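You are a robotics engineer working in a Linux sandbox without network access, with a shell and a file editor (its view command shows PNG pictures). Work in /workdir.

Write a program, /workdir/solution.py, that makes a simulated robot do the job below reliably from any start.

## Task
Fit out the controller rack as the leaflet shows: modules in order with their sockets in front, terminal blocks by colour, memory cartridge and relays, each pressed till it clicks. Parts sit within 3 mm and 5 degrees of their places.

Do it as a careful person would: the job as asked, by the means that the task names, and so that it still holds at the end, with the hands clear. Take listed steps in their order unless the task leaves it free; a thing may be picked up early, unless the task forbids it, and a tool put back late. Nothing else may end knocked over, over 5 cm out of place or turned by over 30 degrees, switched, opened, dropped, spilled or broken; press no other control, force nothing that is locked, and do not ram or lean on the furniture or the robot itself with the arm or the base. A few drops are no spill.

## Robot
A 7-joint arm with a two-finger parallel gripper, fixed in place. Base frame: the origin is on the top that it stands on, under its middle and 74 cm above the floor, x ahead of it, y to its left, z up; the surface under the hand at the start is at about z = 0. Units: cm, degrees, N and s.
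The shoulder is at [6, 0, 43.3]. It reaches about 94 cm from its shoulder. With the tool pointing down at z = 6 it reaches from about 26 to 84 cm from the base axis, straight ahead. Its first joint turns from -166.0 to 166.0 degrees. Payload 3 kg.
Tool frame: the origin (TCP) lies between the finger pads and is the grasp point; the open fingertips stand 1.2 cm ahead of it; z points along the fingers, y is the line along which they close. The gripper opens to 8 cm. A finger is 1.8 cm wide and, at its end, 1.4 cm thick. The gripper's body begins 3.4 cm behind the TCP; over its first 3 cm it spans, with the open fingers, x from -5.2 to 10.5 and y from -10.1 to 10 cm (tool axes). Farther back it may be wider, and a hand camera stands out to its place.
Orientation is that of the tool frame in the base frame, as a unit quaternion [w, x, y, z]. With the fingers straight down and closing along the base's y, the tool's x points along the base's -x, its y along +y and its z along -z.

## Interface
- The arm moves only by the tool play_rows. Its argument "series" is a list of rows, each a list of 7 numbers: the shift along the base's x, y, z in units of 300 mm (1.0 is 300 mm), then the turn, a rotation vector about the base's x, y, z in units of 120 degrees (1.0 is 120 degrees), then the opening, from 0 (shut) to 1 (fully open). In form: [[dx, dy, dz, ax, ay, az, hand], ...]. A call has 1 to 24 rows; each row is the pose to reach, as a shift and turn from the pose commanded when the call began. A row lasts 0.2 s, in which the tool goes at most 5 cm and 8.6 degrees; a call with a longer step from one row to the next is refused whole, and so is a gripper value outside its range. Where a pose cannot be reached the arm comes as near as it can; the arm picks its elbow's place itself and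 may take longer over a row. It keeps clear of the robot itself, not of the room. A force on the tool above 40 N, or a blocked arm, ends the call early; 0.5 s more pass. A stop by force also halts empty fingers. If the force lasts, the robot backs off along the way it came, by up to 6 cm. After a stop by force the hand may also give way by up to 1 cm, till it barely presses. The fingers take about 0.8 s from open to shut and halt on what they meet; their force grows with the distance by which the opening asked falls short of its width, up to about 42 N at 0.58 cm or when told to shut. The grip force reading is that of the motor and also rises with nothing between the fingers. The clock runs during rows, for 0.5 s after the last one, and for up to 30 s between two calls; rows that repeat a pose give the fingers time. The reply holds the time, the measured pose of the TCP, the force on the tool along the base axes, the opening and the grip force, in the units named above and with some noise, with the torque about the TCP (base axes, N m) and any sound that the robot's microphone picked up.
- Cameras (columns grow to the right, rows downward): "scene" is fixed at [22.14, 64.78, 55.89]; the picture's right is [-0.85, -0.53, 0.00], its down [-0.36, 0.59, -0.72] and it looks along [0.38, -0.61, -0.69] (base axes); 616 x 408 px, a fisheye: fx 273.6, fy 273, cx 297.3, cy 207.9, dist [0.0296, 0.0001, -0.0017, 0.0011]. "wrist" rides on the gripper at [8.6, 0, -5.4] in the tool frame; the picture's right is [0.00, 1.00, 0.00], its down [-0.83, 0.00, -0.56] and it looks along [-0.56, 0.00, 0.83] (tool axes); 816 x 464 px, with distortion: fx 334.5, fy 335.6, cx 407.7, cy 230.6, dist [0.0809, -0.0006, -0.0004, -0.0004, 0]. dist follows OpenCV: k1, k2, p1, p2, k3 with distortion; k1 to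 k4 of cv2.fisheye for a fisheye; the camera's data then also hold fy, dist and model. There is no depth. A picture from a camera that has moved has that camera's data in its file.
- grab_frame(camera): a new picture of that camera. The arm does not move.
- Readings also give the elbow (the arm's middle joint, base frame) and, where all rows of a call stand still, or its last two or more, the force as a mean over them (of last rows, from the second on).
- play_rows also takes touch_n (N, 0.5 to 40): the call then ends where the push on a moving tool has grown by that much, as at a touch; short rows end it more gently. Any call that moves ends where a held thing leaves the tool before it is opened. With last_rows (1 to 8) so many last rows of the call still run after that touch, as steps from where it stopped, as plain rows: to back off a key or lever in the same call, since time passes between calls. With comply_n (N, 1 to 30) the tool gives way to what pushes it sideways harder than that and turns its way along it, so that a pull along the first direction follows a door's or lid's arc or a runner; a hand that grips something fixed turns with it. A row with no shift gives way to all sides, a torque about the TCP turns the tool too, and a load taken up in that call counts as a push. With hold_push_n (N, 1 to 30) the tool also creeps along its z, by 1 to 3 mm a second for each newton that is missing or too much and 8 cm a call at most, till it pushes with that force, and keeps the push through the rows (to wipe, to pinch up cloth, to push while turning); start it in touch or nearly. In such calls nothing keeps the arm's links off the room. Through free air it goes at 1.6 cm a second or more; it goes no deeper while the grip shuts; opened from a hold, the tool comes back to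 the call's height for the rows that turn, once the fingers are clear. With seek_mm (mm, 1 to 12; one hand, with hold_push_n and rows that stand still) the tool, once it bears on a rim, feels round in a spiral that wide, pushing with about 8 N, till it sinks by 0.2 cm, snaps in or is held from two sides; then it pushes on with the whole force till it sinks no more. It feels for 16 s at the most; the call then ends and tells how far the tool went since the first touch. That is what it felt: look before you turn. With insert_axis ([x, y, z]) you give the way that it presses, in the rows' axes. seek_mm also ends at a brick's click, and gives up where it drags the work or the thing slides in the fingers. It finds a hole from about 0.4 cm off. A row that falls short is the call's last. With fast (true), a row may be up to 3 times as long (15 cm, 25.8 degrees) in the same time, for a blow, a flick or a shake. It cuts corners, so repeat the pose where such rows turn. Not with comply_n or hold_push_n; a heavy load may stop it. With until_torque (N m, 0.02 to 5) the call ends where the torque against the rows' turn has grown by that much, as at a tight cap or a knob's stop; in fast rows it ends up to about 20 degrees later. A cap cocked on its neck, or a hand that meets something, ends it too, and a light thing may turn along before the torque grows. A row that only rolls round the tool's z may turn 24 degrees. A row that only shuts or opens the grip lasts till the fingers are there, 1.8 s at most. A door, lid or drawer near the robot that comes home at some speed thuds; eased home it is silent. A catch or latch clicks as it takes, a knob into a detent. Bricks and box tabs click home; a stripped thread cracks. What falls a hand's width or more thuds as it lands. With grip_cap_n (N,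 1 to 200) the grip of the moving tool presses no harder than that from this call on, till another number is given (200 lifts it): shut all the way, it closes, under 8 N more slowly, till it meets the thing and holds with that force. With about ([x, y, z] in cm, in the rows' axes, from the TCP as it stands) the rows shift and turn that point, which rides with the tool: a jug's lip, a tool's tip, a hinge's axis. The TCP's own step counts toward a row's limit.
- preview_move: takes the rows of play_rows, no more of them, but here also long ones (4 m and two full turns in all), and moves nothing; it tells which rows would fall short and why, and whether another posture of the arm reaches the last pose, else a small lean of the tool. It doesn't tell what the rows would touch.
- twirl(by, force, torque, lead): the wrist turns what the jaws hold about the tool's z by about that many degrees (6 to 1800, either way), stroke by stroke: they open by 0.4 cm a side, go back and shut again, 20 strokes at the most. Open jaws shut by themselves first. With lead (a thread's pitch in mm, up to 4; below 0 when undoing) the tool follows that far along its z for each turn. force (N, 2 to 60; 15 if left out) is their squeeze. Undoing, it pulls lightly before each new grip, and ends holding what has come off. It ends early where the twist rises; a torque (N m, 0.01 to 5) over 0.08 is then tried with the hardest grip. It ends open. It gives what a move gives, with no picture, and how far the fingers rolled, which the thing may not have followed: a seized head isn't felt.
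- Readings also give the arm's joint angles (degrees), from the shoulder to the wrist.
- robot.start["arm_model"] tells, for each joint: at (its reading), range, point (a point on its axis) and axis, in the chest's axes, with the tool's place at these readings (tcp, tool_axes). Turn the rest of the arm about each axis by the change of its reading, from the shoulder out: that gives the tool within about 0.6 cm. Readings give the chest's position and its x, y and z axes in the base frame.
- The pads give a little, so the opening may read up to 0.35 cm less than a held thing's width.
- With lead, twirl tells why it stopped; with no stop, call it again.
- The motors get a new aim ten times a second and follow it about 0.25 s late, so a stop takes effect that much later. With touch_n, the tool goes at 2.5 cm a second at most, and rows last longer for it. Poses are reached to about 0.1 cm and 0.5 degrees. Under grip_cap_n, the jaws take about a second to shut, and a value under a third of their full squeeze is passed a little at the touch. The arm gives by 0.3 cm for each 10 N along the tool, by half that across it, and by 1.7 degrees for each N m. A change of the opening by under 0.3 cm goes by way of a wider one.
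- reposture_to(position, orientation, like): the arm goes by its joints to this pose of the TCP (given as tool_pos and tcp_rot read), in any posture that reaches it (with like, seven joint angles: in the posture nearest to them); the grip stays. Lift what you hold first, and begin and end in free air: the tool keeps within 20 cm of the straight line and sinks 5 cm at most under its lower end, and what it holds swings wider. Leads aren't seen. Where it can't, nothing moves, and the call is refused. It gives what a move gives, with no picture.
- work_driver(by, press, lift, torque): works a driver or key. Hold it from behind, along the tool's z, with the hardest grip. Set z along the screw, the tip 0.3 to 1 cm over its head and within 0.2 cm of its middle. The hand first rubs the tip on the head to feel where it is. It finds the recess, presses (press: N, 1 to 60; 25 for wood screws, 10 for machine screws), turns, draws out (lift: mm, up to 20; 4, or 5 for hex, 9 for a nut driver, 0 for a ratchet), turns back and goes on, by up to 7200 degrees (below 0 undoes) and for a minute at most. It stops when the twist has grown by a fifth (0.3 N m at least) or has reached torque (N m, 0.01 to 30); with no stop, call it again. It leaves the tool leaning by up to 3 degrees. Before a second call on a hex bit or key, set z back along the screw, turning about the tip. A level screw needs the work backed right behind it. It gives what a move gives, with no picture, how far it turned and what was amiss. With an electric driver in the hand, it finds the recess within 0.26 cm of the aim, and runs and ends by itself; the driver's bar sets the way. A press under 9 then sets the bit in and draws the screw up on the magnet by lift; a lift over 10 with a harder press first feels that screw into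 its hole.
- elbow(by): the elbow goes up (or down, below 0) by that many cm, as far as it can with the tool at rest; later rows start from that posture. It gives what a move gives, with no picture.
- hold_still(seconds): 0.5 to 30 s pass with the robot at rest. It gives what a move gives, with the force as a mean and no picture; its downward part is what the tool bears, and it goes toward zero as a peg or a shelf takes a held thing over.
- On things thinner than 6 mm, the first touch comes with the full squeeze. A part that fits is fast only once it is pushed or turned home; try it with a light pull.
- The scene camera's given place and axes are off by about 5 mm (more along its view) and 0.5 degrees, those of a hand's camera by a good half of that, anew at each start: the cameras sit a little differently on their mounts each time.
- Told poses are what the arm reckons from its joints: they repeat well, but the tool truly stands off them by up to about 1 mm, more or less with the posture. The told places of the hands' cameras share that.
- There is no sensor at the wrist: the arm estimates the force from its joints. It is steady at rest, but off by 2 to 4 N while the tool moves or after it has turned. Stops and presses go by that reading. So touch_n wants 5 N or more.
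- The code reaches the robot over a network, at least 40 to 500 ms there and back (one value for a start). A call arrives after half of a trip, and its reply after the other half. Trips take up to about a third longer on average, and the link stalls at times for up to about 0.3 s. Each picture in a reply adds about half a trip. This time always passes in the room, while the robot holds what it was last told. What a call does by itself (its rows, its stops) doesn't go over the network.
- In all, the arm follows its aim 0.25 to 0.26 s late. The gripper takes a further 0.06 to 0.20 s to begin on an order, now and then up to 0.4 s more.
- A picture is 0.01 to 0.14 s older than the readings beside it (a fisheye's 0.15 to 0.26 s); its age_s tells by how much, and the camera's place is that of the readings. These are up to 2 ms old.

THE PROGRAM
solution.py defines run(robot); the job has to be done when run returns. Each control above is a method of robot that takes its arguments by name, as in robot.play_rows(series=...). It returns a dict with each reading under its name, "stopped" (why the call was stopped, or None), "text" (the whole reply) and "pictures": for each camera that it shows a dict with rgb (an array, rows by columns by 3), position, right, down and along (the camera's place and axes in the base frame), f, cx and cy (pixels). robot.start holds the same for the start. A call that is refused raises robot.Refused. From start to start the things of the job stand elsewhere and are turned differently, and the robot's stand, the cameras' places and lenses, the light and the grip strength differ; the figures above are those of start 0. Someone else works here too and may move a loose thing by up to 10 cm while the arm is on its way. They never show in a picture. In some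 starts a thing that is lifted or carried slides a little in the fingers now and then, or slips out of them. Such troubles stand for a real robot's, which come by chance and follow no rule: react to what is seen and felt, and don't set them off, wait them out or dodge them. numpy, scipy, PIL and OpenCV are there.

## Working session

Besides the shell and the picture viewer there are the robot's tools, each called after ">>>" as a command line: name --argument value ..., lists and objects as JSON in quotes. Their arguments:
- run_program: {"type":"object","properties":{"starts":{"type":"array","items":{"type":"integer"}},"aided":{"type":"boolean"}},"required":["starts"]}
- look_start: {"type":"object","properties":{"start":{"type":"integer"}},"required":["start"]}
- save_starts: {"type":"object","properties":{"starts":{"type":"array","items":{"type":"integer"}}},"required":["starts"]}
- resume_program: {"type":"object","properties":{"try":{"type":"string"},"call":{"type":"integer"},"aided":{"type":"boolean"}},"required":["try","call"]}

Start 0 reads:
time_s: 0.0
tool_pos: [11.17, 44.96, 31.55]
tcp_rot: [0.001, 0.0, 1.0, 0.0]
contact_force: [0.0, 0.0, 0.0]
wrist_torque: [0.0, 0.0, 0.0]
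opening: 7.99
grasp_force: 0.1
joint angles: [77.5, -6.1, 6.0, 144.7, 0.9, 41.4, 82.8]
elbow: [6.2, 4.9, 75.61]
chest position: [-0.02, 0.0, 43.28]
chest axes: [[1.0, 0.0, 0.0], [0.0, 1.0, 0.0], [0.0, 0.0, 1.0]]
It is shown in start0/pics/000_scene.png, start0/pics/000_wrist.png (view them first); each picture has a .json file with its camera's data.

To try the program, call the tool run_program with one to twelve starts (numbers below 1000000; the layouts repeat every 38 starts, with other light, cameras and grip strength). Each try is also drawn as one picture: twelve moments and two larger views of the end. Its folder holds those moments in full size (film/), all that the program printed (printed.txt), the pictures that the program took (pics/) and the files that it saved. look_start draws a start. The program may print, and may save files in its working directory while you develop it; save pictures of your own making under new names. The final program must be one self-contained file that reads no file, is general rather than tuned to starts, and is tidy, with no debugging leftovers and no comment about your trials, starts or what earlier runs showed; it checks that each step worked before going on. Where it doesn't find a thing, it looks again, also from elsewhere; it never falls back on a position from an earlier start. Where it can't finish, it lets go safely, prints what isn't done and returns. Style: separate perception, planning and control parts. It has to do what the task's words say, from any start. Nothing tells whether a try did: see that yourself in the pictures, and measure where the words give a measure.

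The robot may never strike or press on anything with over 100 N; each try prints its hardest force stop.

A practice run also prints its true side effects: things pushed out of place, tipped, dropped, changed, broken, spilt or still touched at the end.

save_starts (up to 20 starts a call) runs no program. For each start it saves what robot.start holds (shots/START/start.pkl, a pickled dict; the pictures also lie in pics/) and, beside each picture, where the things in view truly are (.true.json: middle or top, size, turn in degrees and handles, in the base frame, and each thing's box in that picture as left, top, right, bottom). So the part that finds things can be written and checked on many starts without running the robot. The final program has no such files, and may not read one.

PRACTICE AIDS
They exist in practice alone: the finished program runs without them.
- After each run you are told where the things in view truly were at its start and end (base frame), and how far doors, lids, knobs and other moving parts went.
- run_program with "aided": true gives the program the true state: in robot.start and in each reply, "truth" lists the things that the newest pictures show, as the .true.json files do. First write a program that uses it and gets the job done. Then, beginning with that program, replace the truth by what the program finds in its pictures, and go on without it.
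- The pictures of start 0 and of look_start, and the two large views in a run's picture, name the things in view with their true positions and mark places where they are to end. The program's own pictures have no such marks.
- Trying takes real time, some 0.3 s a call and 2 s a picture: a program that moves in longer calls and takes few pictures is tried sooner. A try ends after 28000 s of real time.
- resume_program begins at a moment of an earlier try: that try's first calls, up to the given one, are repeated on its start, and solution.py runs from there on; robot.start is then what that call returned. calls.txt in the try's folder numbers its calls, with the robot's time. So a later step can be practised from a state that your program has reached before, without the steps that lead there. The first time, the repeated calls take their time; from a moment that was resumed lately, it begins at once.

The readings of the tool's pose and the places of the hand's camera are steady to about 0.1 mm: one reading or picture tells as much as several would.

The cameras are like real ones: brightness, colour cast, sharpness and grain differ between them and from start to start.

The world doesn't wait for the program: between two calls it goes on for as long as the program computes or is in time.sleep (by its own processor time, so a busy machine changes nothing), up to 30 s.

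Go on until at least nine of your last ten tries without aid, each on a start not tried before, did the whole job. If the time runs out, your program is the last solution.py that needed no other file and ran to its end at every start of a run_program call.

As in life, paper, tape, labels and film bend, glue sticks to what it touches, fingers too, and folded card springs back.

```bash
cd /workdir; ls -laR . | head -50; cat start0/pics/*.json; nproc; free -g; python3 -V
```

```text
.:
total 16
drwxr-xr-x  4 agent agent 4096 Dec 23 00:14 .
drwxr-xr-x 22 root  root  4096 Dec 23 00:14 ..
drwxr-xr-x  2 agent agent 4096 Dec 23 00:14 pics
drwxr-xr-x  3 agent agent 4096 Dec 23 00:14 start0

./pics:
total 8
drwxr-xr-x 2 agent agent 4096 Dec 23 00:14 .
drwxr-xr-x 4 agent agent 4096 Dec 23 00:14 ..

./start0:
total 12
drwxr-xr-x 3 agent agent 4096 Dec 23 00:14 .
drwxr-xr-x 4 agent agent 4096 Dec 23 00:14 ..
drwxr-xr-x 2 agent agent 4096 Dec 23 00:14 pics

./start0/pics:
total 840
drwxr-xr-x 2 agent agent   4096 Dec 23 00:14 .
drwxr-xr-x 3 agent agent   4096 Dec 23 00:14 ..
-rw-r--r-- 1 agent agent    272 Jan  1  1970 000_scene.json
-rw-r--r-- 1 agent agent 399847 Jan  1  1970 000_scene.png
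-rw-r--r-- 1 agent agent    271 Jan  1  1970 000_wrist.json
-rw-r--r-- 1 agent agent 439278 Jan  1  1970 000_wrist.png
{"position": [22.14, 64.78, 55.89], "right": [-0.8498, -0.5271, 0.0], "down": [-0.3639, 0.5867, -0.7234], "along": [0.3813, -0.6148, -0.6904], "f": 273.6, "cx": 297.3, "cy": 207.9, "fy": 273.0, "dist": [0.0296, 0.0001, -0.0017, 0.0011], "model": "fisheye", "age_s": 0.223}{"position": [2.44, 45.01, 36.91], "right": [-0.0009, 1.0, 0.0003], "down": [0.8267, 0.0006, 0.5626], "along": [0.5626, 0.0008, -0.8267], "f": 334.5, "cx": 407.7, "cy": 230.6, "fy": 335.6, "dist": [0.0809, -0.0006, -0.0004, -0.0004, 0], "model": "radial", "age_s": 0.047}2
               total        used        free      shared  buff/cache   available
Mem:               3           0           3           0           0           3
Swap:              0           0           0
Python 3.13.15
```

View /workdir/start0/pics/000_scene.png

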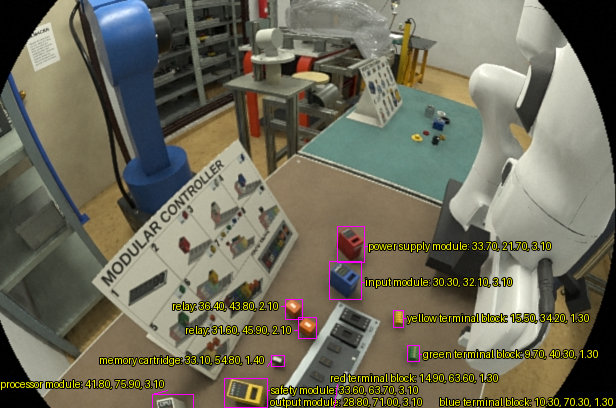

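View /workdir/start0/pics/000_wrist.png

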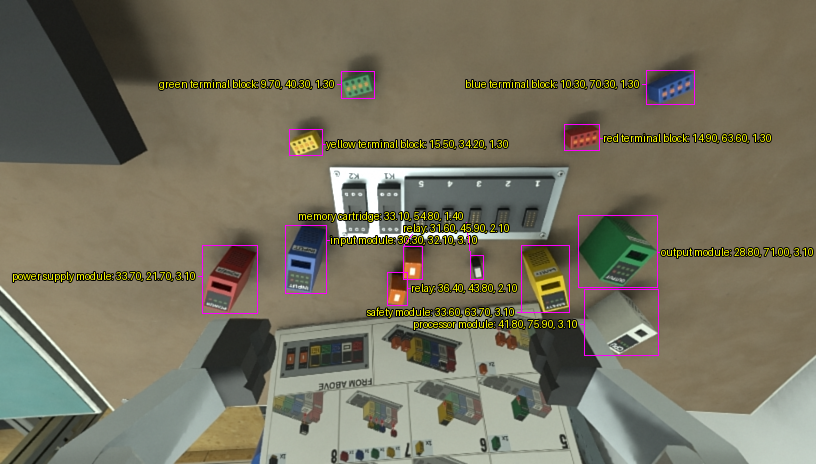

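>>> save_starts --starts '[0,1,2,3,4,5,6,7,8,9,10,11,12,13,14,15,16,17,18,19]'

```text
shots/0: start.pkl, pics/000_scene.true.json, pics/000_wrist.true.json
shots/1: start.pkl, pics/000_scene.true.json, pics/000_wrist.true.json
shots/2: start.pkl, pics/000_scene.true.json, pics/000_wrist.true.json
shots/3: start.pkl, pics/000_scene.true.json, pics/000_wrist.true.json
shots/4: start.pkl, pics/000_scene.true.json, pics/000_wrist.true.json
shots/5: start.pkl, pics/000_scene.true.json, pics/000_wrist.true.json
shots/6: start.pkl, pics/000_scene.true.json, pics/000_wrist.true.json
shots/7: start.pkl, pics/000_scene.true.json, pics/000_wrist.true.json
shots/8: start.pkl, pics/000_scene.true.json, pics/000_wrist.true.json
shots/9: start.pkl, pics/000_scene.true.json, pics/000_wrist.true.json
shots/10: start.pkl, pics/000_scene.true.json, pics/000_wrist.true.json
shots/11: start.pkl, pics/000_scene.true.json, pics/000_wrist.true.json
shots/12: start.pkl, pics/000_scene.true.json, pics/000_wrist.true.json
shots/13: start.pkl, pics/000_scene.true.json, pics/000_wrist.true.json
shots/14: start.pkl, pics/000_scene.true.json, pics/000_wrist.true.json
shots/15: start.pkl, pics/000_scene.true.json, pics/000_wrist.true.json
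shots/16: start.pkl, pics/000_scene.true.json, pics/000_wrist.true.json
shots/17: start.pkl, pics/000_scene.true.json, pics/000_wrist.true.json
shots/18: start.pkl, pics/000_scene.true.json, pics/000_wrist.true.json
shots/19: start.pkl, pics/000_scene.true.json, pics/000_wrist.true.json
```

>>> look_start --start 1

```text
time_s: 0.0
tool_pos: [21.12, 40.79, 33.25]
tcp_rot: [0.0, 0.0, 1.0, 0.0]
contact_force: [0.0, 0.0, 0.0]
wrist_torque: [0.0, 0.0, 0.0]
opening: 7.99
grasp_force: 0.0
joint angles: [68.5, -10.9, 1.2, 147.0, 0.3, 43.9, 69.4]
elbow: [6.6, 2.0, 75.89]
chest position: [-0.01, -0.01, 43.29]
chest axes: [[1.0, 0.0, 0.0], [0.0, 1.0, 0.0], [0.0, 0.0, 1.0]]
pictures: runs/002_start1/pics/000_scene.png, runs/002_start1/pics/000_wrist.png
```

```bash
cd /workdir; ls -R shots/0; cat shots/0/pics/000_wrist.true.json; echo; cat shots/0/pics/000_scene.true.json; python3 -c "
import pickle
d=pickle.load(open('shots/0/start.pkl','rb'))
for k,v in d.items():
    if k!='pictures': print(k,v)
for k,v in d['pictures'].items():
    print(k,{a:(b if a!='rgb' else b.shape) for a,b in v.items()})
"; pip list 2>/dev/null
```

```text
shots/0:
pics
start.pkl

shots/0/pics:
000_scene.json
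000_scene.png
000_scene.true.json
000_wrist.json
000_wrist.png
000_wrist.true.json
{"time_s": 0.0, "things": [{"name": "power supply module", "centre": [33.7, 21.7, 3.1], "size": [3.2, 5.8, 6.2], "yaw": -116.0, "tilt": 0, "foot_top_z": [0.0, 6.2], "box": [202, 245, 257, 313]}, {"name": "processor module", "centre": [41.8, 75.9, 3.1], "size": [3.2, 5.8, 6.2], "yaw": -126.0, "tilt": 0, "foot_top_z": [0.0, 6.2], "box": [584, 289, 658, 355]}, {"name": "input module", "centre": [30.3, 32.1, 3.1], "size": [3.2, 5.8, 6.2], "yaw": -104.0, "tilt": 0, "foot_top_z": [0.0, 6.2], "box": [285, 225, 326, 293]}, {"name": "output module", "centre": [28.8, 71.0, 3.1], "size": [3.2, 5.8, 6.2], "yaw": -108.0, "tilt": 0, "foot_top_z": [0.0, 6.2], "box": [578, 215, 657, 287]}, {"name": "safety module", "centre": [33.6, 63.7, 3.1], "size": [3.2, 5.8, 6.2], "yaw": -68.0, "tilt": 0, "foot_top_z": [0.0, 6.2], "box": [521, 245, 569, 312]}, {"name": "red terminal block", "centre": [14.9, 63.6, 1.3], "size": [2.7, 1.5, 2.5], "yaw": -77.0, "tilt": 0, "foot_top_z": [0.0, 2.5], "box": [564, 124, 599, 150]}, {"name": "blue terminal block", "centre": [10.3, 70.3, 1.3], "size": [2.7, 1.5, 2.5], "yaw": -64.0, "tilt": 0, "foot_top_z": [0.0, 2.5], "box": [646, 70, 694, 104]}, {"name": "green terminal block", "centre": [9.7, 40.3, 1.3], "size": [2.7, 1.5, 2.5], "yaw": -76.0, "tilt": 0, "foot_top_z": [0.0, 2.5], "box": [341, 71, 374, 98]}, {"name": "yellow terminal block", "centre": [15.5, 34.2, 1.3], "size": [2.7, 1.5, 2.5], "yaw": -70.0, "tilt": 0, "foot_top_z": [0.0, 2.5], "box": [289, 129, 322, 155]}, {"name": "memory cartridge", "centre": [33.1, 54.8, 1.4], "size": [2.2, 1.2, 2.7], "yaw": 14.0, "tilt": 0, "foot_top_z": [0.0, 2.7], "box": [470, 255, 483, 279]}, {"name": "relay", "centre": [31.6, 45.9, 2.1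], "size": [2.2, 2.8, 4.1], "yaw": -95.0, "tilt": 0, "foot_top_z": [0.0, 4.1], "box": [403, 246, 422, 279]}, {"name": "relay", "centre": [36.4, 43.8, 2.1], "size": [2.2, 2.8, 4.1], "yaw": -101.0, "tilt": 0, "foot_top_z": [0.0, 4.1], "box": [387, 272, 407, 305]}]}
{"time_s": 0.0, "things": [{"name": "power supply module", "centre": [33.7, 21.7, 3.1], "size": [3.2, 5.8, 6.2], "yaw": -116.0, "tilt": 0, "foot_top_z": [0.0, 6.2], "box": [337, 226, 364, 262]}, {"name": "processor module", "centre": [41.8, 75.9, 3.1], "size": [3.2, 5.8, 6.2], "yaw": -126.0, "tilt": 0, "foot_top_z": [0.0, 6.2], "box": [152, 394, 193, 437]}, {"name": "input module", "centre": [30.3, 32.1, 3.1], "size": [3.2, 5.8, 6.2], "yaw": -104.0, "tilt": 0, "foot_top_z": [0.0, 6.2], "box": [329, 261, 361, 299]}, {"name": "output module", "centre": [28.8, 71.0, 3.1], "size": [3.2, 5.8, 6.2], "yaw": -108.0, "tilt": 0, "foot_top_z": [0.0, 6.2], "box": [223, 420, 266, 461]}, {"name": "safety module", "centre": [33.6, 63.7, 3.1], "size": [3.2, 5.8, 6.2], "yaw": -68.0, "tilt": 0, "foot_top_z": [0.0, 6.2], "box": [224, 378, 267, 407]}, {"name": "red terminal block", "centre": [14.9, 63.6, 1.3], "size": [2.7, 1.5, 2.5], "yaw": -77.0, "tilt": 0, "foot_top_z": [0.0, 2.5], "box": [330, 438, 344, 455]}, {"name": "blue terminal block", "centre": [10.3, 70.3, 1.3], "size": [2.7, 1.5, 2.5], "yaw": -64.0, "tilt": 0, "foot_top_z": [0.0, 2.5], "box": [335, 480, 349, 498]}, {"name": "green terminal block", "centre": [9.7, 40.3, 1.3], "size": [2.7, 1.5, 2.5], "yaw": -76.0, "tilt": 0, "foot_top_z": [0.0, 2.5], "box": [407, 345, 419, 361]}, {"name": "yellow terminal block", "centre": [15.5, 34.2, 1.3], "size": [2.7, 1.5, 2.5], "yaw": -70.0, "tilt": 0, "foot_top_z": [0.0, 2.5], "box": [393, 310, 403, 327]}, {"name": "memory cartridge",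 "centre": [33.1, 54.8, 1.4], "size": [2.2, 1.2, 2.7], "yaw": 14.0, "tilt": 0, "foot_top_z": [0.0, 2.7], "box": [271, 355, 284, 366]}, {"name": "relay", "centre": [31.6, 45.9, 2.1], "size": [2.2, 2.8, 4.1], "yaw": -95.0, "tilt": 0, "foot_top_z": [0.0, 4.1], "box": [298, 317, 316, 338]}, {"name": "relay", "centre": [36.4, 43.8, 2.1], "size": [2.2, 2.8, 4.1], "yaw": -101.0, "tilt": 0, "foot_top_z": [0.0, 4.1], "box": [285, 299, 302, 319]}]}stopped None
text time_s: 0.0
tool_pos: [11.17, 44.96, 31.55]
tcp_rot: [0.001, 0.0, 1.0, 0.0]
contact_force: [0.0, 0.0, 0.0]
wrist_torque: [0.0, 0.0, 0.0]
opening: 7.99
grasp_force: 0.1
joint angles: [77.5, -6.1, 6.0, 144.7, 0.9, 41.4, 82.8]
elbow: [6.2, 4.9, 75.61]
chest position: [-0.02, 0.0, 43.28]
chest axes: [[1.0, 0.0, 0.0], [0.0, 1.0, 0.0], [0.0, 0.0, 1.0]]
time_s 0.0
tool_pos [11.17, 44.96, 31.55]
tcp_rot [0.001, 0.0, 1.0, 0.0]
contact_force [0.0, 0.0, 0.0]
wrist_torque [0.0, 0.0, 0.0]
opening 7.99
grasp_force 0.1
joint angles [77.5, -6.1, 6.0, 144.7, 0.9, 41.4, 82.8]
elbow [6.2, 4.9, 75.61]
chest position [-0.02, 0.0, 43.28]
chest axes [[1.0, 0.0, 0.0], [0.0, 1.0, 0.0], [0.0, 0.0, 1.0]]
arm_model {'at': [77.51, -6.05, 6.01, 144.65, 0.86, 41.36, 82.81], 'range': [[-164.0, 164.0], [-99.0, 99.0], [-164.0, 164.0], [6.0, 174.0], [-164.0, 164.0], [-33.0, 179.0], [-209.0, 119.0]], 'point': [[6.0, 0.0, 0.0], [6.0, 0.0, 0.0], [5.28, -3.25, 31.43], [6.2, 4.9, 32.29], [10.03, 36.24, 8.93], [10.03, 36.24, 8.93], [11.14, 44.97, -1.77]], 'axis': [[0.0, 0.0, 1.0], [-0.9763, 0.2163, 0.0], [-0.0228, -0.1029, 0.9944], [-0.9935, 0.1133, -0.011], [0.0831, 0.6557, -0.7504], [-0.9922, 0.1245, -0.0012], [0.0012, 0.0, -1.0]], 'slides': [False, False, False, False, False, False, False], 'tcp': [11.15, 44.97, -11.77], 'tool_axes': [[-1.0, -0.0006, -0.0012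], [-0.0006, 1.0, 0.0], [0.0012, 0.0, -1.0]]}
scene {'position': array([22.14, 64.78, 55.89]), 'right': array([-0.8498, -0.5271,  0.    ]), 'down': array([-0.3639,  0.5867, -0.7234]), 'along': array([ 0.3813, -0.6148, -0.6904]), 'f': 273.6, 'cx': 297.3, 'cy': 207.9, 'fy': 273.0, 'dist': array([ 0.0296,  0.0001, -0.0017,  0.0011]), 'model': 'fisheye', 'age_s': 0.223, 'rgb': (408, 616, 3)}
wrist {'position': array([ 2.44, 45.01, 36.91]), 'right': array([-9.e-04,  1.e+00,  3.e-04]), 'down': array([8.267e-01, 6.000e-04, 5.626e-01]), 'along': array([ 5.626e-01,  8.000e-04, -8.267e-01]), 'f': 334.5, 'cx': 407.7, 'cy': 230.6, 'fy': 335.6, 'dist': array([ 0.0809, -0.0006, -0.0004, -0.0004,  0.    ]), 'model': 'radial', 'age_s': 0.047, 'rgb': (464, 816, 3)}
```

View /workdir/runs/002_start1/pics/000_wrist.png

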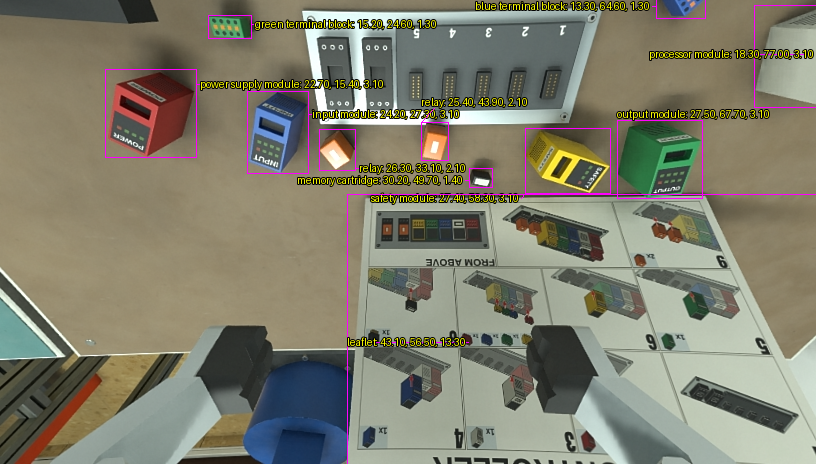

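View /workdir/runs/002_start1/pics/000_scene.png

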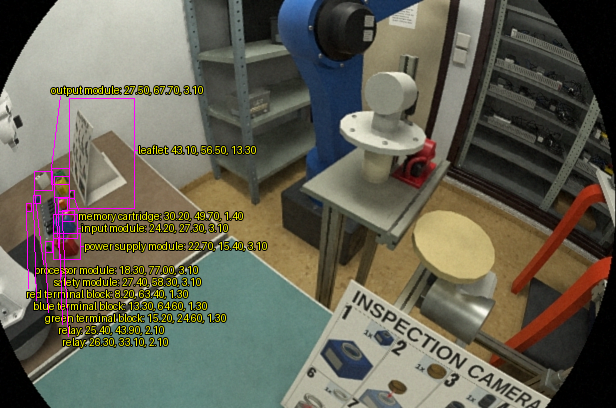

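>>> save_starts --starts '[20,21,22,23,24,25,26,27,28,29,30,31,32,33,34,35,36,37,38,39]'

```text
shots/20: start.pkl, pics/000_scene.true.json, pics/000_wrist.true.json
shots/21: start.pkl, pics/000_scene.true.json, pics/000_wrist.true.json
shots/22: start.pkl, pics/000_scene.true.json, pics/000_wrist.true.json
shots/23: start.pkl, pics/000_scene.true.json, pics/000_wrist.true.json
shots/24: start.pkl, pics/000_scene.true.json, pics/000_wrist.true.json
shots/25: start.pkl, pics/000_scene.true.json, pics/000_wrist.true.json
shots/26: start.pkl, pics/000_scene.true.json, pics/000_wrist.true.json
shots/27: start.pkl, pics/000_scene.true.json, pics/000_wrist.true.json
shots/28: start.pkl, pics/000_scene.true.json, pics/000_wrist.true.json
shots/29: start.pkl, pics/000_scene.true.json, pics/000_wrist.true.json
shots/30: start.pkl, pics/000_scene.true.json, pics/000_wrist.true.json
shots/31: start.pkl, pics/000_scene.true.json, pics/000_wrist.true.json
shots/32: start.pkl, pics/000_scene.true.json, pics/000_wrist.true.json
shots/33: start.pkl, pics/000_scene.true.json, pics/000_wrist.true.json
shots/34: start.pkl, pics/000_scene.true.json, pics/000_wrist.true.json
shots/35: start.pkl, pics/000_scene.true.json, pics/000_wrist.true.json
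shots/36: start.pkl, pics/000_scene.true.json, pics/000_wrist.true.json
shots/37: start.pkl, pics/000_scene.true.json, pics/000_wrist.true.json
shots/38: start.pkl, pics/000_scene.true.json, pics/000_wrist.true.json
shots/39: start.pkl, pics/000_scene.true.json, pics/000_wrist.true.json
```

```bash
cd /workdir; mkdir -p dev v; cat > dev/montage.py <<'E'
import cv2,sys,numpy as np
def montage(ims,cols,scale=1,labels=None):
    ims=[cv2.resize(i,None,fx=scale,fy=scale,interpolation=cv2.INTER_AREA if scale<1 else cv2.INTER_CUBIC) for i in ims]
    h=max(i.shape[0] for i in ims);w=max(i.shape[1] for i in ims)
    rows=(len(ims)+cols-1)//cols
    o=np.zeros((rows*h,cols*w,3),np.uint8)
    for k,i in enumerate(ims):
        if i.ndim==2:i=cv2.cvtColor(i,cv2.COLOR_GRAY2BGR)
        i=i.copy()
        if labels: 
            cv2.putText(i,str(labels[k]),(3,15),0,0.5,(0,0,0),3);cv2.putText(i,str(labels[k]),(3,15),0,0.5,(0,255,255),1)
        o[k//cols*h:k//cols*h+i.shape[0],k%cols*w:k%cols*w+i.shape[1]]=i
    return o
if __name__=='__main__':
    for b in range(4):
        r=range(b*10,b*10+10)
        cv2.imwrite(f'v/m{b}.png',montage([cv2.imread(f'shots/{s}/pics/000_wrist.png') for s in r],3,0.75,list(r)))
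E
python3 dev/montage.py; python3 -c "
import cv2,scipy,numpy;print(cv2.__version__,scipy.__version__,numpy.__version__)
import json,pickle
for s in range(40):
    d=pickle.load(open(f'shots/{s}/start.pkl','rb'))
    T={}
    for c in ('wrist','scene'):
        for t in json.load(open(f'shots/{s}/pics/000_{c}.true.json'))['things']:
            T[(t['name'],tuple(t['centre']))]=t
    print(s,d['tool_pos'],d['tcp_rot'],d['joint angles'],d['chest position'],len(T),[ (t['name'],t['centre'],t['size'],t['yaw']) for t in T.values() if not any(k in t['name'] for k in ('module','block','relay','cartr'))])
"; python3 -c "import torch" ; python3 -c "import sklearn"; python3 -c "import matplotlib"; which gcc g++
```

```text
4.12.0 1.16.1 2.3.5
0 [11.17, 44.96, 31.55] [0.001, 0.0, 1.0, 0.0] [77.5, -6.1, 6.0, 144.7, 0.9, 41.4, 82.8] [-0.02, 0.0, 43.28] 12 []
1 [21.12, 40.79, 33.25] [0.0, 0.0, 1.0, 0.0] [68.5, -10.9, 1.2, 147.0, 0.3, 43.9, 69.4] [-0.01, -0.01, 43.29] 12 [('leaflet', [43.1, 56.5, 13.3], [42.0, 19.3, 26.5], -90.0)]
2 [51.85, 21.04, 32.94] [-0.001, 0.002, 1.0, 0.002] [22.6, 0.6, 2.0, 134.1, 0.3, 45.3, 24.6] [-0.02, -0.01, 43.3] 13 [('leaflet', [51.7, 3.5, 13.3], [42.0, 19.3, 26.5], -178.0)]
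3 [16.45, 40.81, 33.25] [0.0, 0.0, 1.0, 0.0] [74.2, -13.2, 1.5, 149.4, 0.5, 43.8, 75.2] [-0.01, 0.02, 43.31] 12 []
4 [45.45, -24.5, 32.19] [0.0, 0.0, 1.0, 0.0] [-31.5, -4.9, -0.3, 142.2, 0.0, 42.8, -31.8] [0.01, -0.0, 43.29] 13 [('leaflet', [49.4, -45.3, 13.3], [42.0, 19.3, 26.5], 172.0)]
5 [21.39, 50.25, 24.23] [0.0, 0.0, 1.0, 0.0] [72.0, 13.5, 0.9, 132.4, -0.4, 34.1, 73.3] [-0.03, 0.02, 43.33] 12 [('leaflet', [45.5, 27.2, 13.3], [42.0, 19.3, 26.5], -95.0)]
6 [50.87, -16.23, 29.51] [0.0, -0.001, 1.0, 0.0] [-19.5, 0.1, -0.4, 140.9, 0.0, 39.0, -20.0] [-0.01, 0.0, 43.31] 13 [('leaflet', [79.4, 0.6, 13.3], [42.0, 19.3, 26.5], -134.0)]
7 [23.16, 40.09, 28.98] [0.0, -0.001, 1.0, 0.0] [63.5, -5.4, 3.3, 148.7, 0.5, 36.7, 66.4] [0.02, 0.01, 43.3] 12 []
8 [-8.72, 32.47, 24.1] [0.0, 0.0, 1.0, 0.001] [41.6, -47.6, 84.4, 158.3, 66.8, 53.1, 69.0] [-0.01, 0.01, 43.3] 12 []
9 [30.36, 39.01, 31.34] [0.0, 0.0, 1.0, 0.0] [55.7, -4.7, 2.4, 143.4, 0.3, 41.2, 57.8] [0.01, -0.0, 43.29] 12 []
10 [33.8, 32.32, 33.03] [0.0, 0.0, 1.0, 0.0] [47.9, -12.1, 1.5, 148.7, 0.4, 43.4, 49.0] [-0.0, -0.01, 43.3] 13 [('leaflet', [56.2, 36.3, 13.3], [42.0, 19.3, 26.5], -94.0)]
11 [48.14, 6.16, 30.33] [0.0, 0.001, 1.0, 0.0] [6.0, -8.9, 2.4, 150.1, 0.6, 38.8, 8.0] [0.01, 0.01, 43.3] 13 [('leaflet', [49.7, 9.5, 13.3], [42.0, 19.3, 26.5], 173.0)]
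12 [47.15, 30.11, 27.95] [0.0, 0.0, 1.0, 0.0] [36.0, 6.8, 0.2, 134.9, -0.1, 38.3, 36.2] [0.0, -0.01, 43.29] 13 [('leaflet', [55.6, 35.5, 13.3], [42.0, 19.3, 26.5], -82.0)]
13 [7.23, 38.81, 31.64] [0.0, 0.002, 1.0, 0.0] [73.3, -17.6, 15.7, 155.9, 7.1, 41.3, 83.1] [-0.0, 0.02, 43.3] 12 []
14 [10.22, 50.9, 33.33] [0.0, 0.0, 1.0, 0.0] [85.1, 1.2, 0.2, 132.8, 0.0, 46.1, 85.3] [-0.02, -0.02, 43.32] 12 []
15 [48.3, -4.79, 30.83] [0.001, 0.0, 1.0, 0.0] [8.1, -9.9, -14.9, 149.9, -3.9, 39.6, -3.6] [0.0, -0.02, 43.3] 13 [('leaflet', [43.0, 5.4, 13.3], [42.0, 19.3, 26.5], 170.0)]
16 [7.59, 39.46, 25.05] [0.0, 0.0, 1.0, 0.0] [68.3, -6.0, 20.2, 157.1, 4.3, 28.6, 84.7] [-0.01, 0.01, 43.31] 12 []
17 [49.11, 11.15, 29.33] [0.0, 0.001, 1.0, 0.0] [12.2, -4.5, 2.4, 146.9, 0.3, 37.6, 14.4] [0.02, 0.01, 43.31] 13 [('leaflet', [51.8, 39.8, 13.3], [42.0, 19.3, 26.5], -87.0)]
18 [18.31, 44.93, 24.78] [0.0, -0.001, 1.0, 0.0] [74.6, 4.8, 0.0, 144.1, 0.0, 31.1, 74.6] [-0.01, 0.01, 43.28] 12 []
19 [18.11, 42.49, 30.14] [0.0, 0.0, 1.0, 0.0] [71.4, -6.0, 2.7, 147.2, 0.5, 38.8, 73.8] [0.01, 0.0, 43.3] 13 [('leaflet', [55.9, 41.2, 13.3], [42.0, 19.3, 26.5], -99.0)]
20 [46.43, -0.23, 31.36] [0.0, -0.001, 1.0, 0.0] [-0.3, -13.8, 0.0, 153.4, 0.0, 40.4, -0.4] [0.0, 0.0, 43.3] 13 [('leaflet', [67.1, 1.0, 13.3], [42.0, 19.3, 26.5], -136.0)]
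21 [18.28, 38.1, 26.27] [0.0, 0.001, 1.0, 0.0] [71.4, -6.9, 0.8, 156.0, 0.2, 30.9, 72.1] [0.02, -0.01, 43.3] 13 [('leaflet', [56.3, 39.8, 13.3], [42.0, 19.3, 26.5], -86.0)]
22 [23.05, 48.99, 30.93] [0.0, -0.001, 1.0, 0.0] [70.7, 4.8, 0.1, 132.3, 0.0, 42.9, 70.7] [0.0, -0.01, 43.3] 13 [('leaflet', [57.1, 55.1, 13.3], [42.0, 19.3, 26.5], -84.0)]
23 [42.5, -24.11, 26.12] [0.0, 0.0, 1.0, 0.0] [-33.4, -1.1, 0.0, 149.2, 0.0, 31.9, -33.4] [0.01, -0.0, 43.29] 13 [('leaflet', [49.6, -53.3, 13.3], [42.0, 19.3, 26.5], 180.0)]
24 [49.27, 18.53, 31.59] [0.0, 0.0, 1.0, 0.0] [22.4, -3.3, 0.8, 141.3, 0.1, 42.0, 23.1] [-0.0, 0.03, 43.3] 13 [('leaflet', [67.7, -8.5, 13.3], [42.0, 19.3, 26.5], -140.0)]
25 [22.67, 42.91, 28.91] [0.0, 0.0, 1.0, 0.0] [67.6, -1.6, 1.1, 144.2, 0.0, 37.3, 68.7] [-0.0, 0.02, 43.3] 13 [('leaflet', [53.1, 49.1, 13.3], [42.0, 19.3, 26.5], -99.0)]
26 [51.54, 21.82, 29.53] [0.0, -0.001, 1.0, 0.0] [25.2, 4.3, 0.5, 135.5, 0.0, 40.2, 25.6] [0.0, 0.0, 43.31] 12 []
27 [-8.82, 32.4, 30.07] [-0.001, 0.002, 1.0, 0.0] [50.4, -49.7, 69.7, 157.9, 55.8, 60.1, 74.5] [-0.0, 0.0, 43.31] 12 []
28 [21.17, 48.51, 30.57] [0.0, 0.0, 1.0, 0.0] [70.9, 3.6, 1.7, 134.4, -0.2, 42.0, 72.7] [-0.01, -0.01, 43.29] 13 [('leaflet', [51.5, 49.6, 13.3], [42.0, 19.3, 26.5], -92.0)]
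29 [41.05, -16.68, 31.07] [0.0, 0.0, 1.0, 0.0] [-25.8, -16.3, 0.3, 156.4, 0.1, 39.9, -25.6] [0.01, -0.0, 43.31] 13 [('leaflet', [72.4, 4.2, 13.3], [42.0, 19.3, 26.5], -138.0)]
30 [51.66, 15.4, 27.45] [0.001, 0.0, 1.0, 0.0] [18.5, 3.4, 0.1, 140.6, 0.0, 35.9, 18.6] [0.01, 0.01, 43.29] 13 [('leaflet', [53.5, 51.6, 13.3], [42.0, 19.3, 26.5], -80.0)]
31 [48.45, 3.02, 29.64] [0.001, 0.001, 1.0, 0.0] [1.5, -8.0, 2.7, 150.4, 0.7, 37.4, 3.7] [-0.01, 0.0, 43.31] 12 []
32 [34.6, 35.26, 31.26] [0.0, 0.0, 1.0, 0.0] [47.7, -5.5, 3.3, 144.5, 0.5, 40.9, 50.6] [0.02, -0.0, 43.29] 13 [('leaflet', [56.0, 59.6, 13.3], [42.0, 19.3, 26.5], -93.0)]
33 [-2.89, 40.36, 28.11] [0.0, 0.0, 1.0, 0.001] [56.4, -11.3, 48.0, 152.8, 14.4, 35.6, 92.0] [-0.01, 0.02, 43.3] 12 []
34 [52.83, -7.1, 24.1] [0.0, 0.0, 1.0, -0.001] [-12.5, 6.9, 3.8, 142.6, -1.0, 30.5, -7.8] [0.01, -0.0, 43.3] 13 [('leaflet', [75.0, -5.6, 13.3], [42.0, 19.3, 26.5], -133.0)]
35 [13.17, 46.81, 31.66] [0.0, 0.0, 1.0, -0.001] [77.1, -2.8, 4.2, 140.6, 0.3, 42.3, 81.1] [0.0, 0.01, 43.3] 13 [('leaflet', [43.9, 58.8, 13.3], [42.0, 19.3, 26.5], -100.0)]
36 [44.63, 33.86, 32.28] [0.0, 0.001, 1.0, 0.001] [40.8, 2.6, 0.4, 132.8, 0.0, 44.6, 41.3] [-0.0, -0.01, 43.3] 13 [('leaflet', [52.4, 7.4, 13.3], [42.0, 19.3, 26.5], 172.0)]
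37 [24.89, 41.62, 29.58] [0.0, 0.0, 1.0, 0.0] [63.8, -2.9, 1.8, 144.6, 0.1, 38.4, 65.5] [0.01, 0.01, 43.31] 13 [('leaflet', [55.8, 49.0, 13.3], [42.0, 19.3, 26.5], -98.0)]
38 [51.2, 22.61, 30.12] [0.0, 0.0, 1.0, 0.0] [25.7, 3.7, 0.8, 135.2, -0.1, 41.1, 26.7] [0.0, 0.0, 43.29] 13 [('leaflet', [53.8, 46.0, 13.3], [42.0, 19.3, 26.5], -81.0)]
39 [-8.78, 32.44, 34.91] [0.0, 0.0, 1.0, 0.001] [54.2, -52.1, 60.5, 155.7, 48.5, 66.4, 77.2] [-0.01, -0.0, 43.32] 12 []Traceback (most recent call last):
  File "<string>", line 1, in <module>
    import torch
ModuleNotFoundError: No module named 'torch'
Traceback (most recent call last):
  File "<string>", line 1, in <module>
    import sklearn
ModuleNotFoundError: No module named 'sklearn'
Traceback (most recent call last):
  File "<string>", line 1, in <module>
    import matplotlib
ModuleNotFoundError: No module named 'matplotlib'
which: no gcc in (/usr/local/sbin:/usr/local/bin:/usr/sbin:/usr/bin:/sbin:/bin)
which: no g++ in (/usr/local/sbin:/usr/local/bin:/usr/sbin:/usr/bin:/sbin:/bin)
```

View /workdir/v/m0.png

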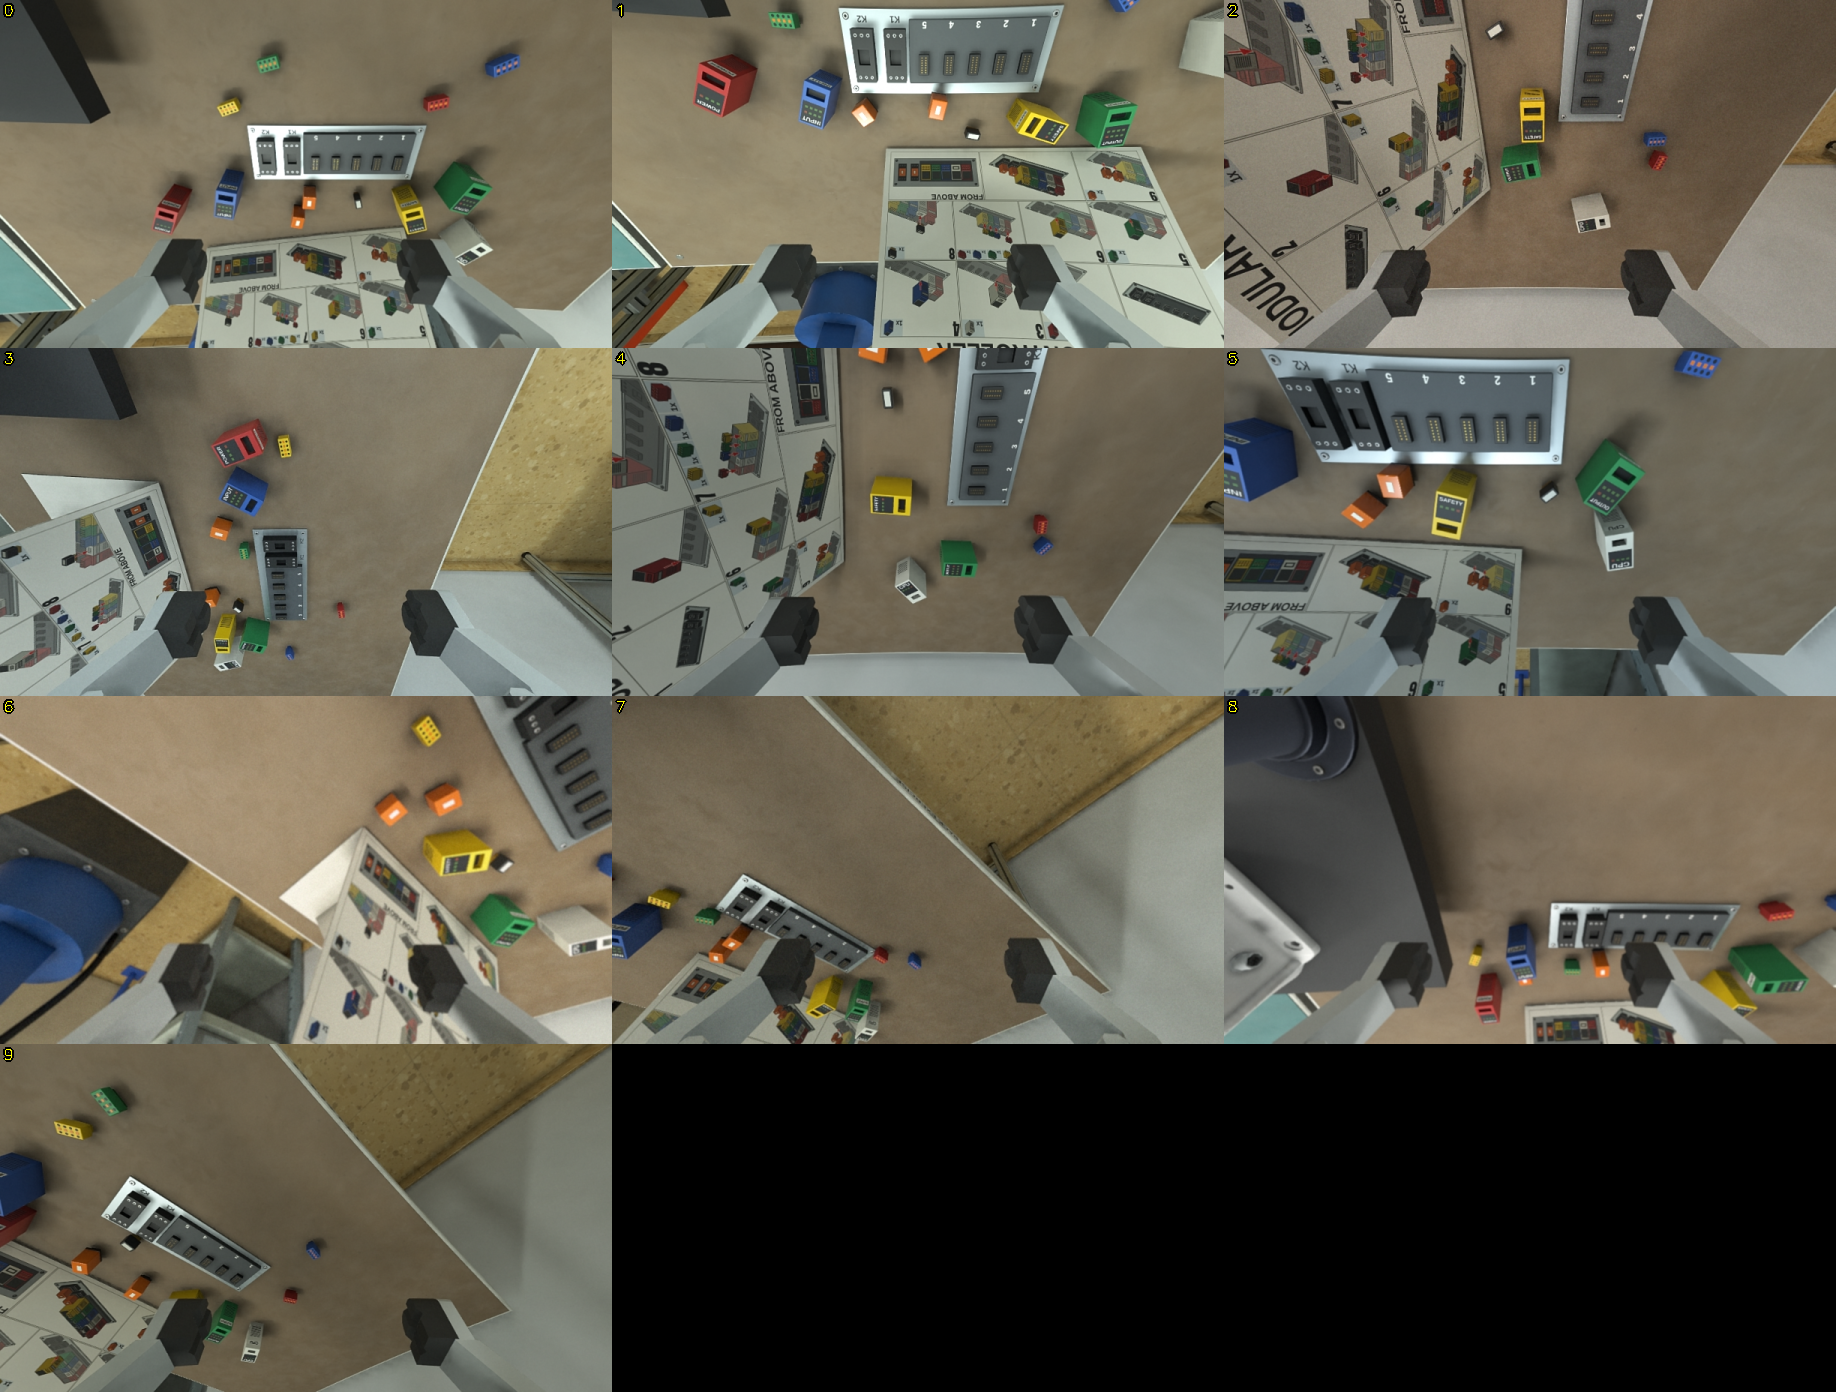

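```bash
cd /workdir; cat > dev/layouts.py <<'E'
import json,pickle,cv2,numpy as np,sys
sys.path.insert(0,'dev')
from montage import montage
def truth(s):
    T={}
    for c in ('wrist','scene'):
        for t in json.load(open(f'shots/{s}/pics/000_{c}.true.json'))['things']:
            T[(t['name'],tuple(t['centre']))]=t
    return list(T.values())
COL={'power':(0,0,220),'processor':(130,130,130),'input':(220,60,0),'output':(0,160,0),'safety':(0,200,220),'red':(0,0,220),'blue':(220,60,0),'green':(0,160,0),'yellow':(0,200,220),'memory':(0,0,0),'relay':(0,120,255),'leaflet':(200,0,200)}
if __name__=='__main__':
  ims=[]
  for s in range(40):
    d=pickle.load(open(f'shots/{s}/start.pkl','rb'))
    k=3.4
    im=np.full((450,450,3),255,np.uint8)
    T=truth(s)
    c=np.mean([t['centre'][:2] for t in T],0)*0.8
    P=lambda p:(int(225-(p[1]-c[1])*k),int(225-(p[0]-c[0])*k))
    cv2.circle(im,P((6,0)),int(8*k),(0,0,0),1)
    cv2.circle(im,P((6,0)),int(78*k),(200,200,200),1)
    cv2.circle(im,P((6,0)),int(20*k),(200,200,200),1)
    cv2.drawMarker(im,P(d['tool_pos']),(0,0,0),0,10)
    for t in T:
        a=np.radians(t['yaw']);R=np.array([[np.cos(a),-np.sin(a)],[np.sin(a),np.cos(a)]])
        q=[P(np.array(t['centre'][:2])+R@(np.array(t['size'][:2])/2*x)) for x in ((1,1),(1,-1),(-1,-1),(-1,1))]
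        cv2.polylines(im,[np.array(q)],True,COL[t['name'].split()[0]],1)
        cv2.line(im,q[1],q[2],COL[t['name'].split()[0]],3)
    cv2.rectangle(im,(0,0),(449,449),(0,0,0))
    ims.append(im)
  cv2.imwrite('v/l0.png',montage(ims[:20],5,0.85,list(range(20))))
  cv2.imwrite('v/l1.png',montage(ims[20:],5,0.85,list(range(20,40))))
E
python3 dev/layouts.py
```

```text
(no output)
```

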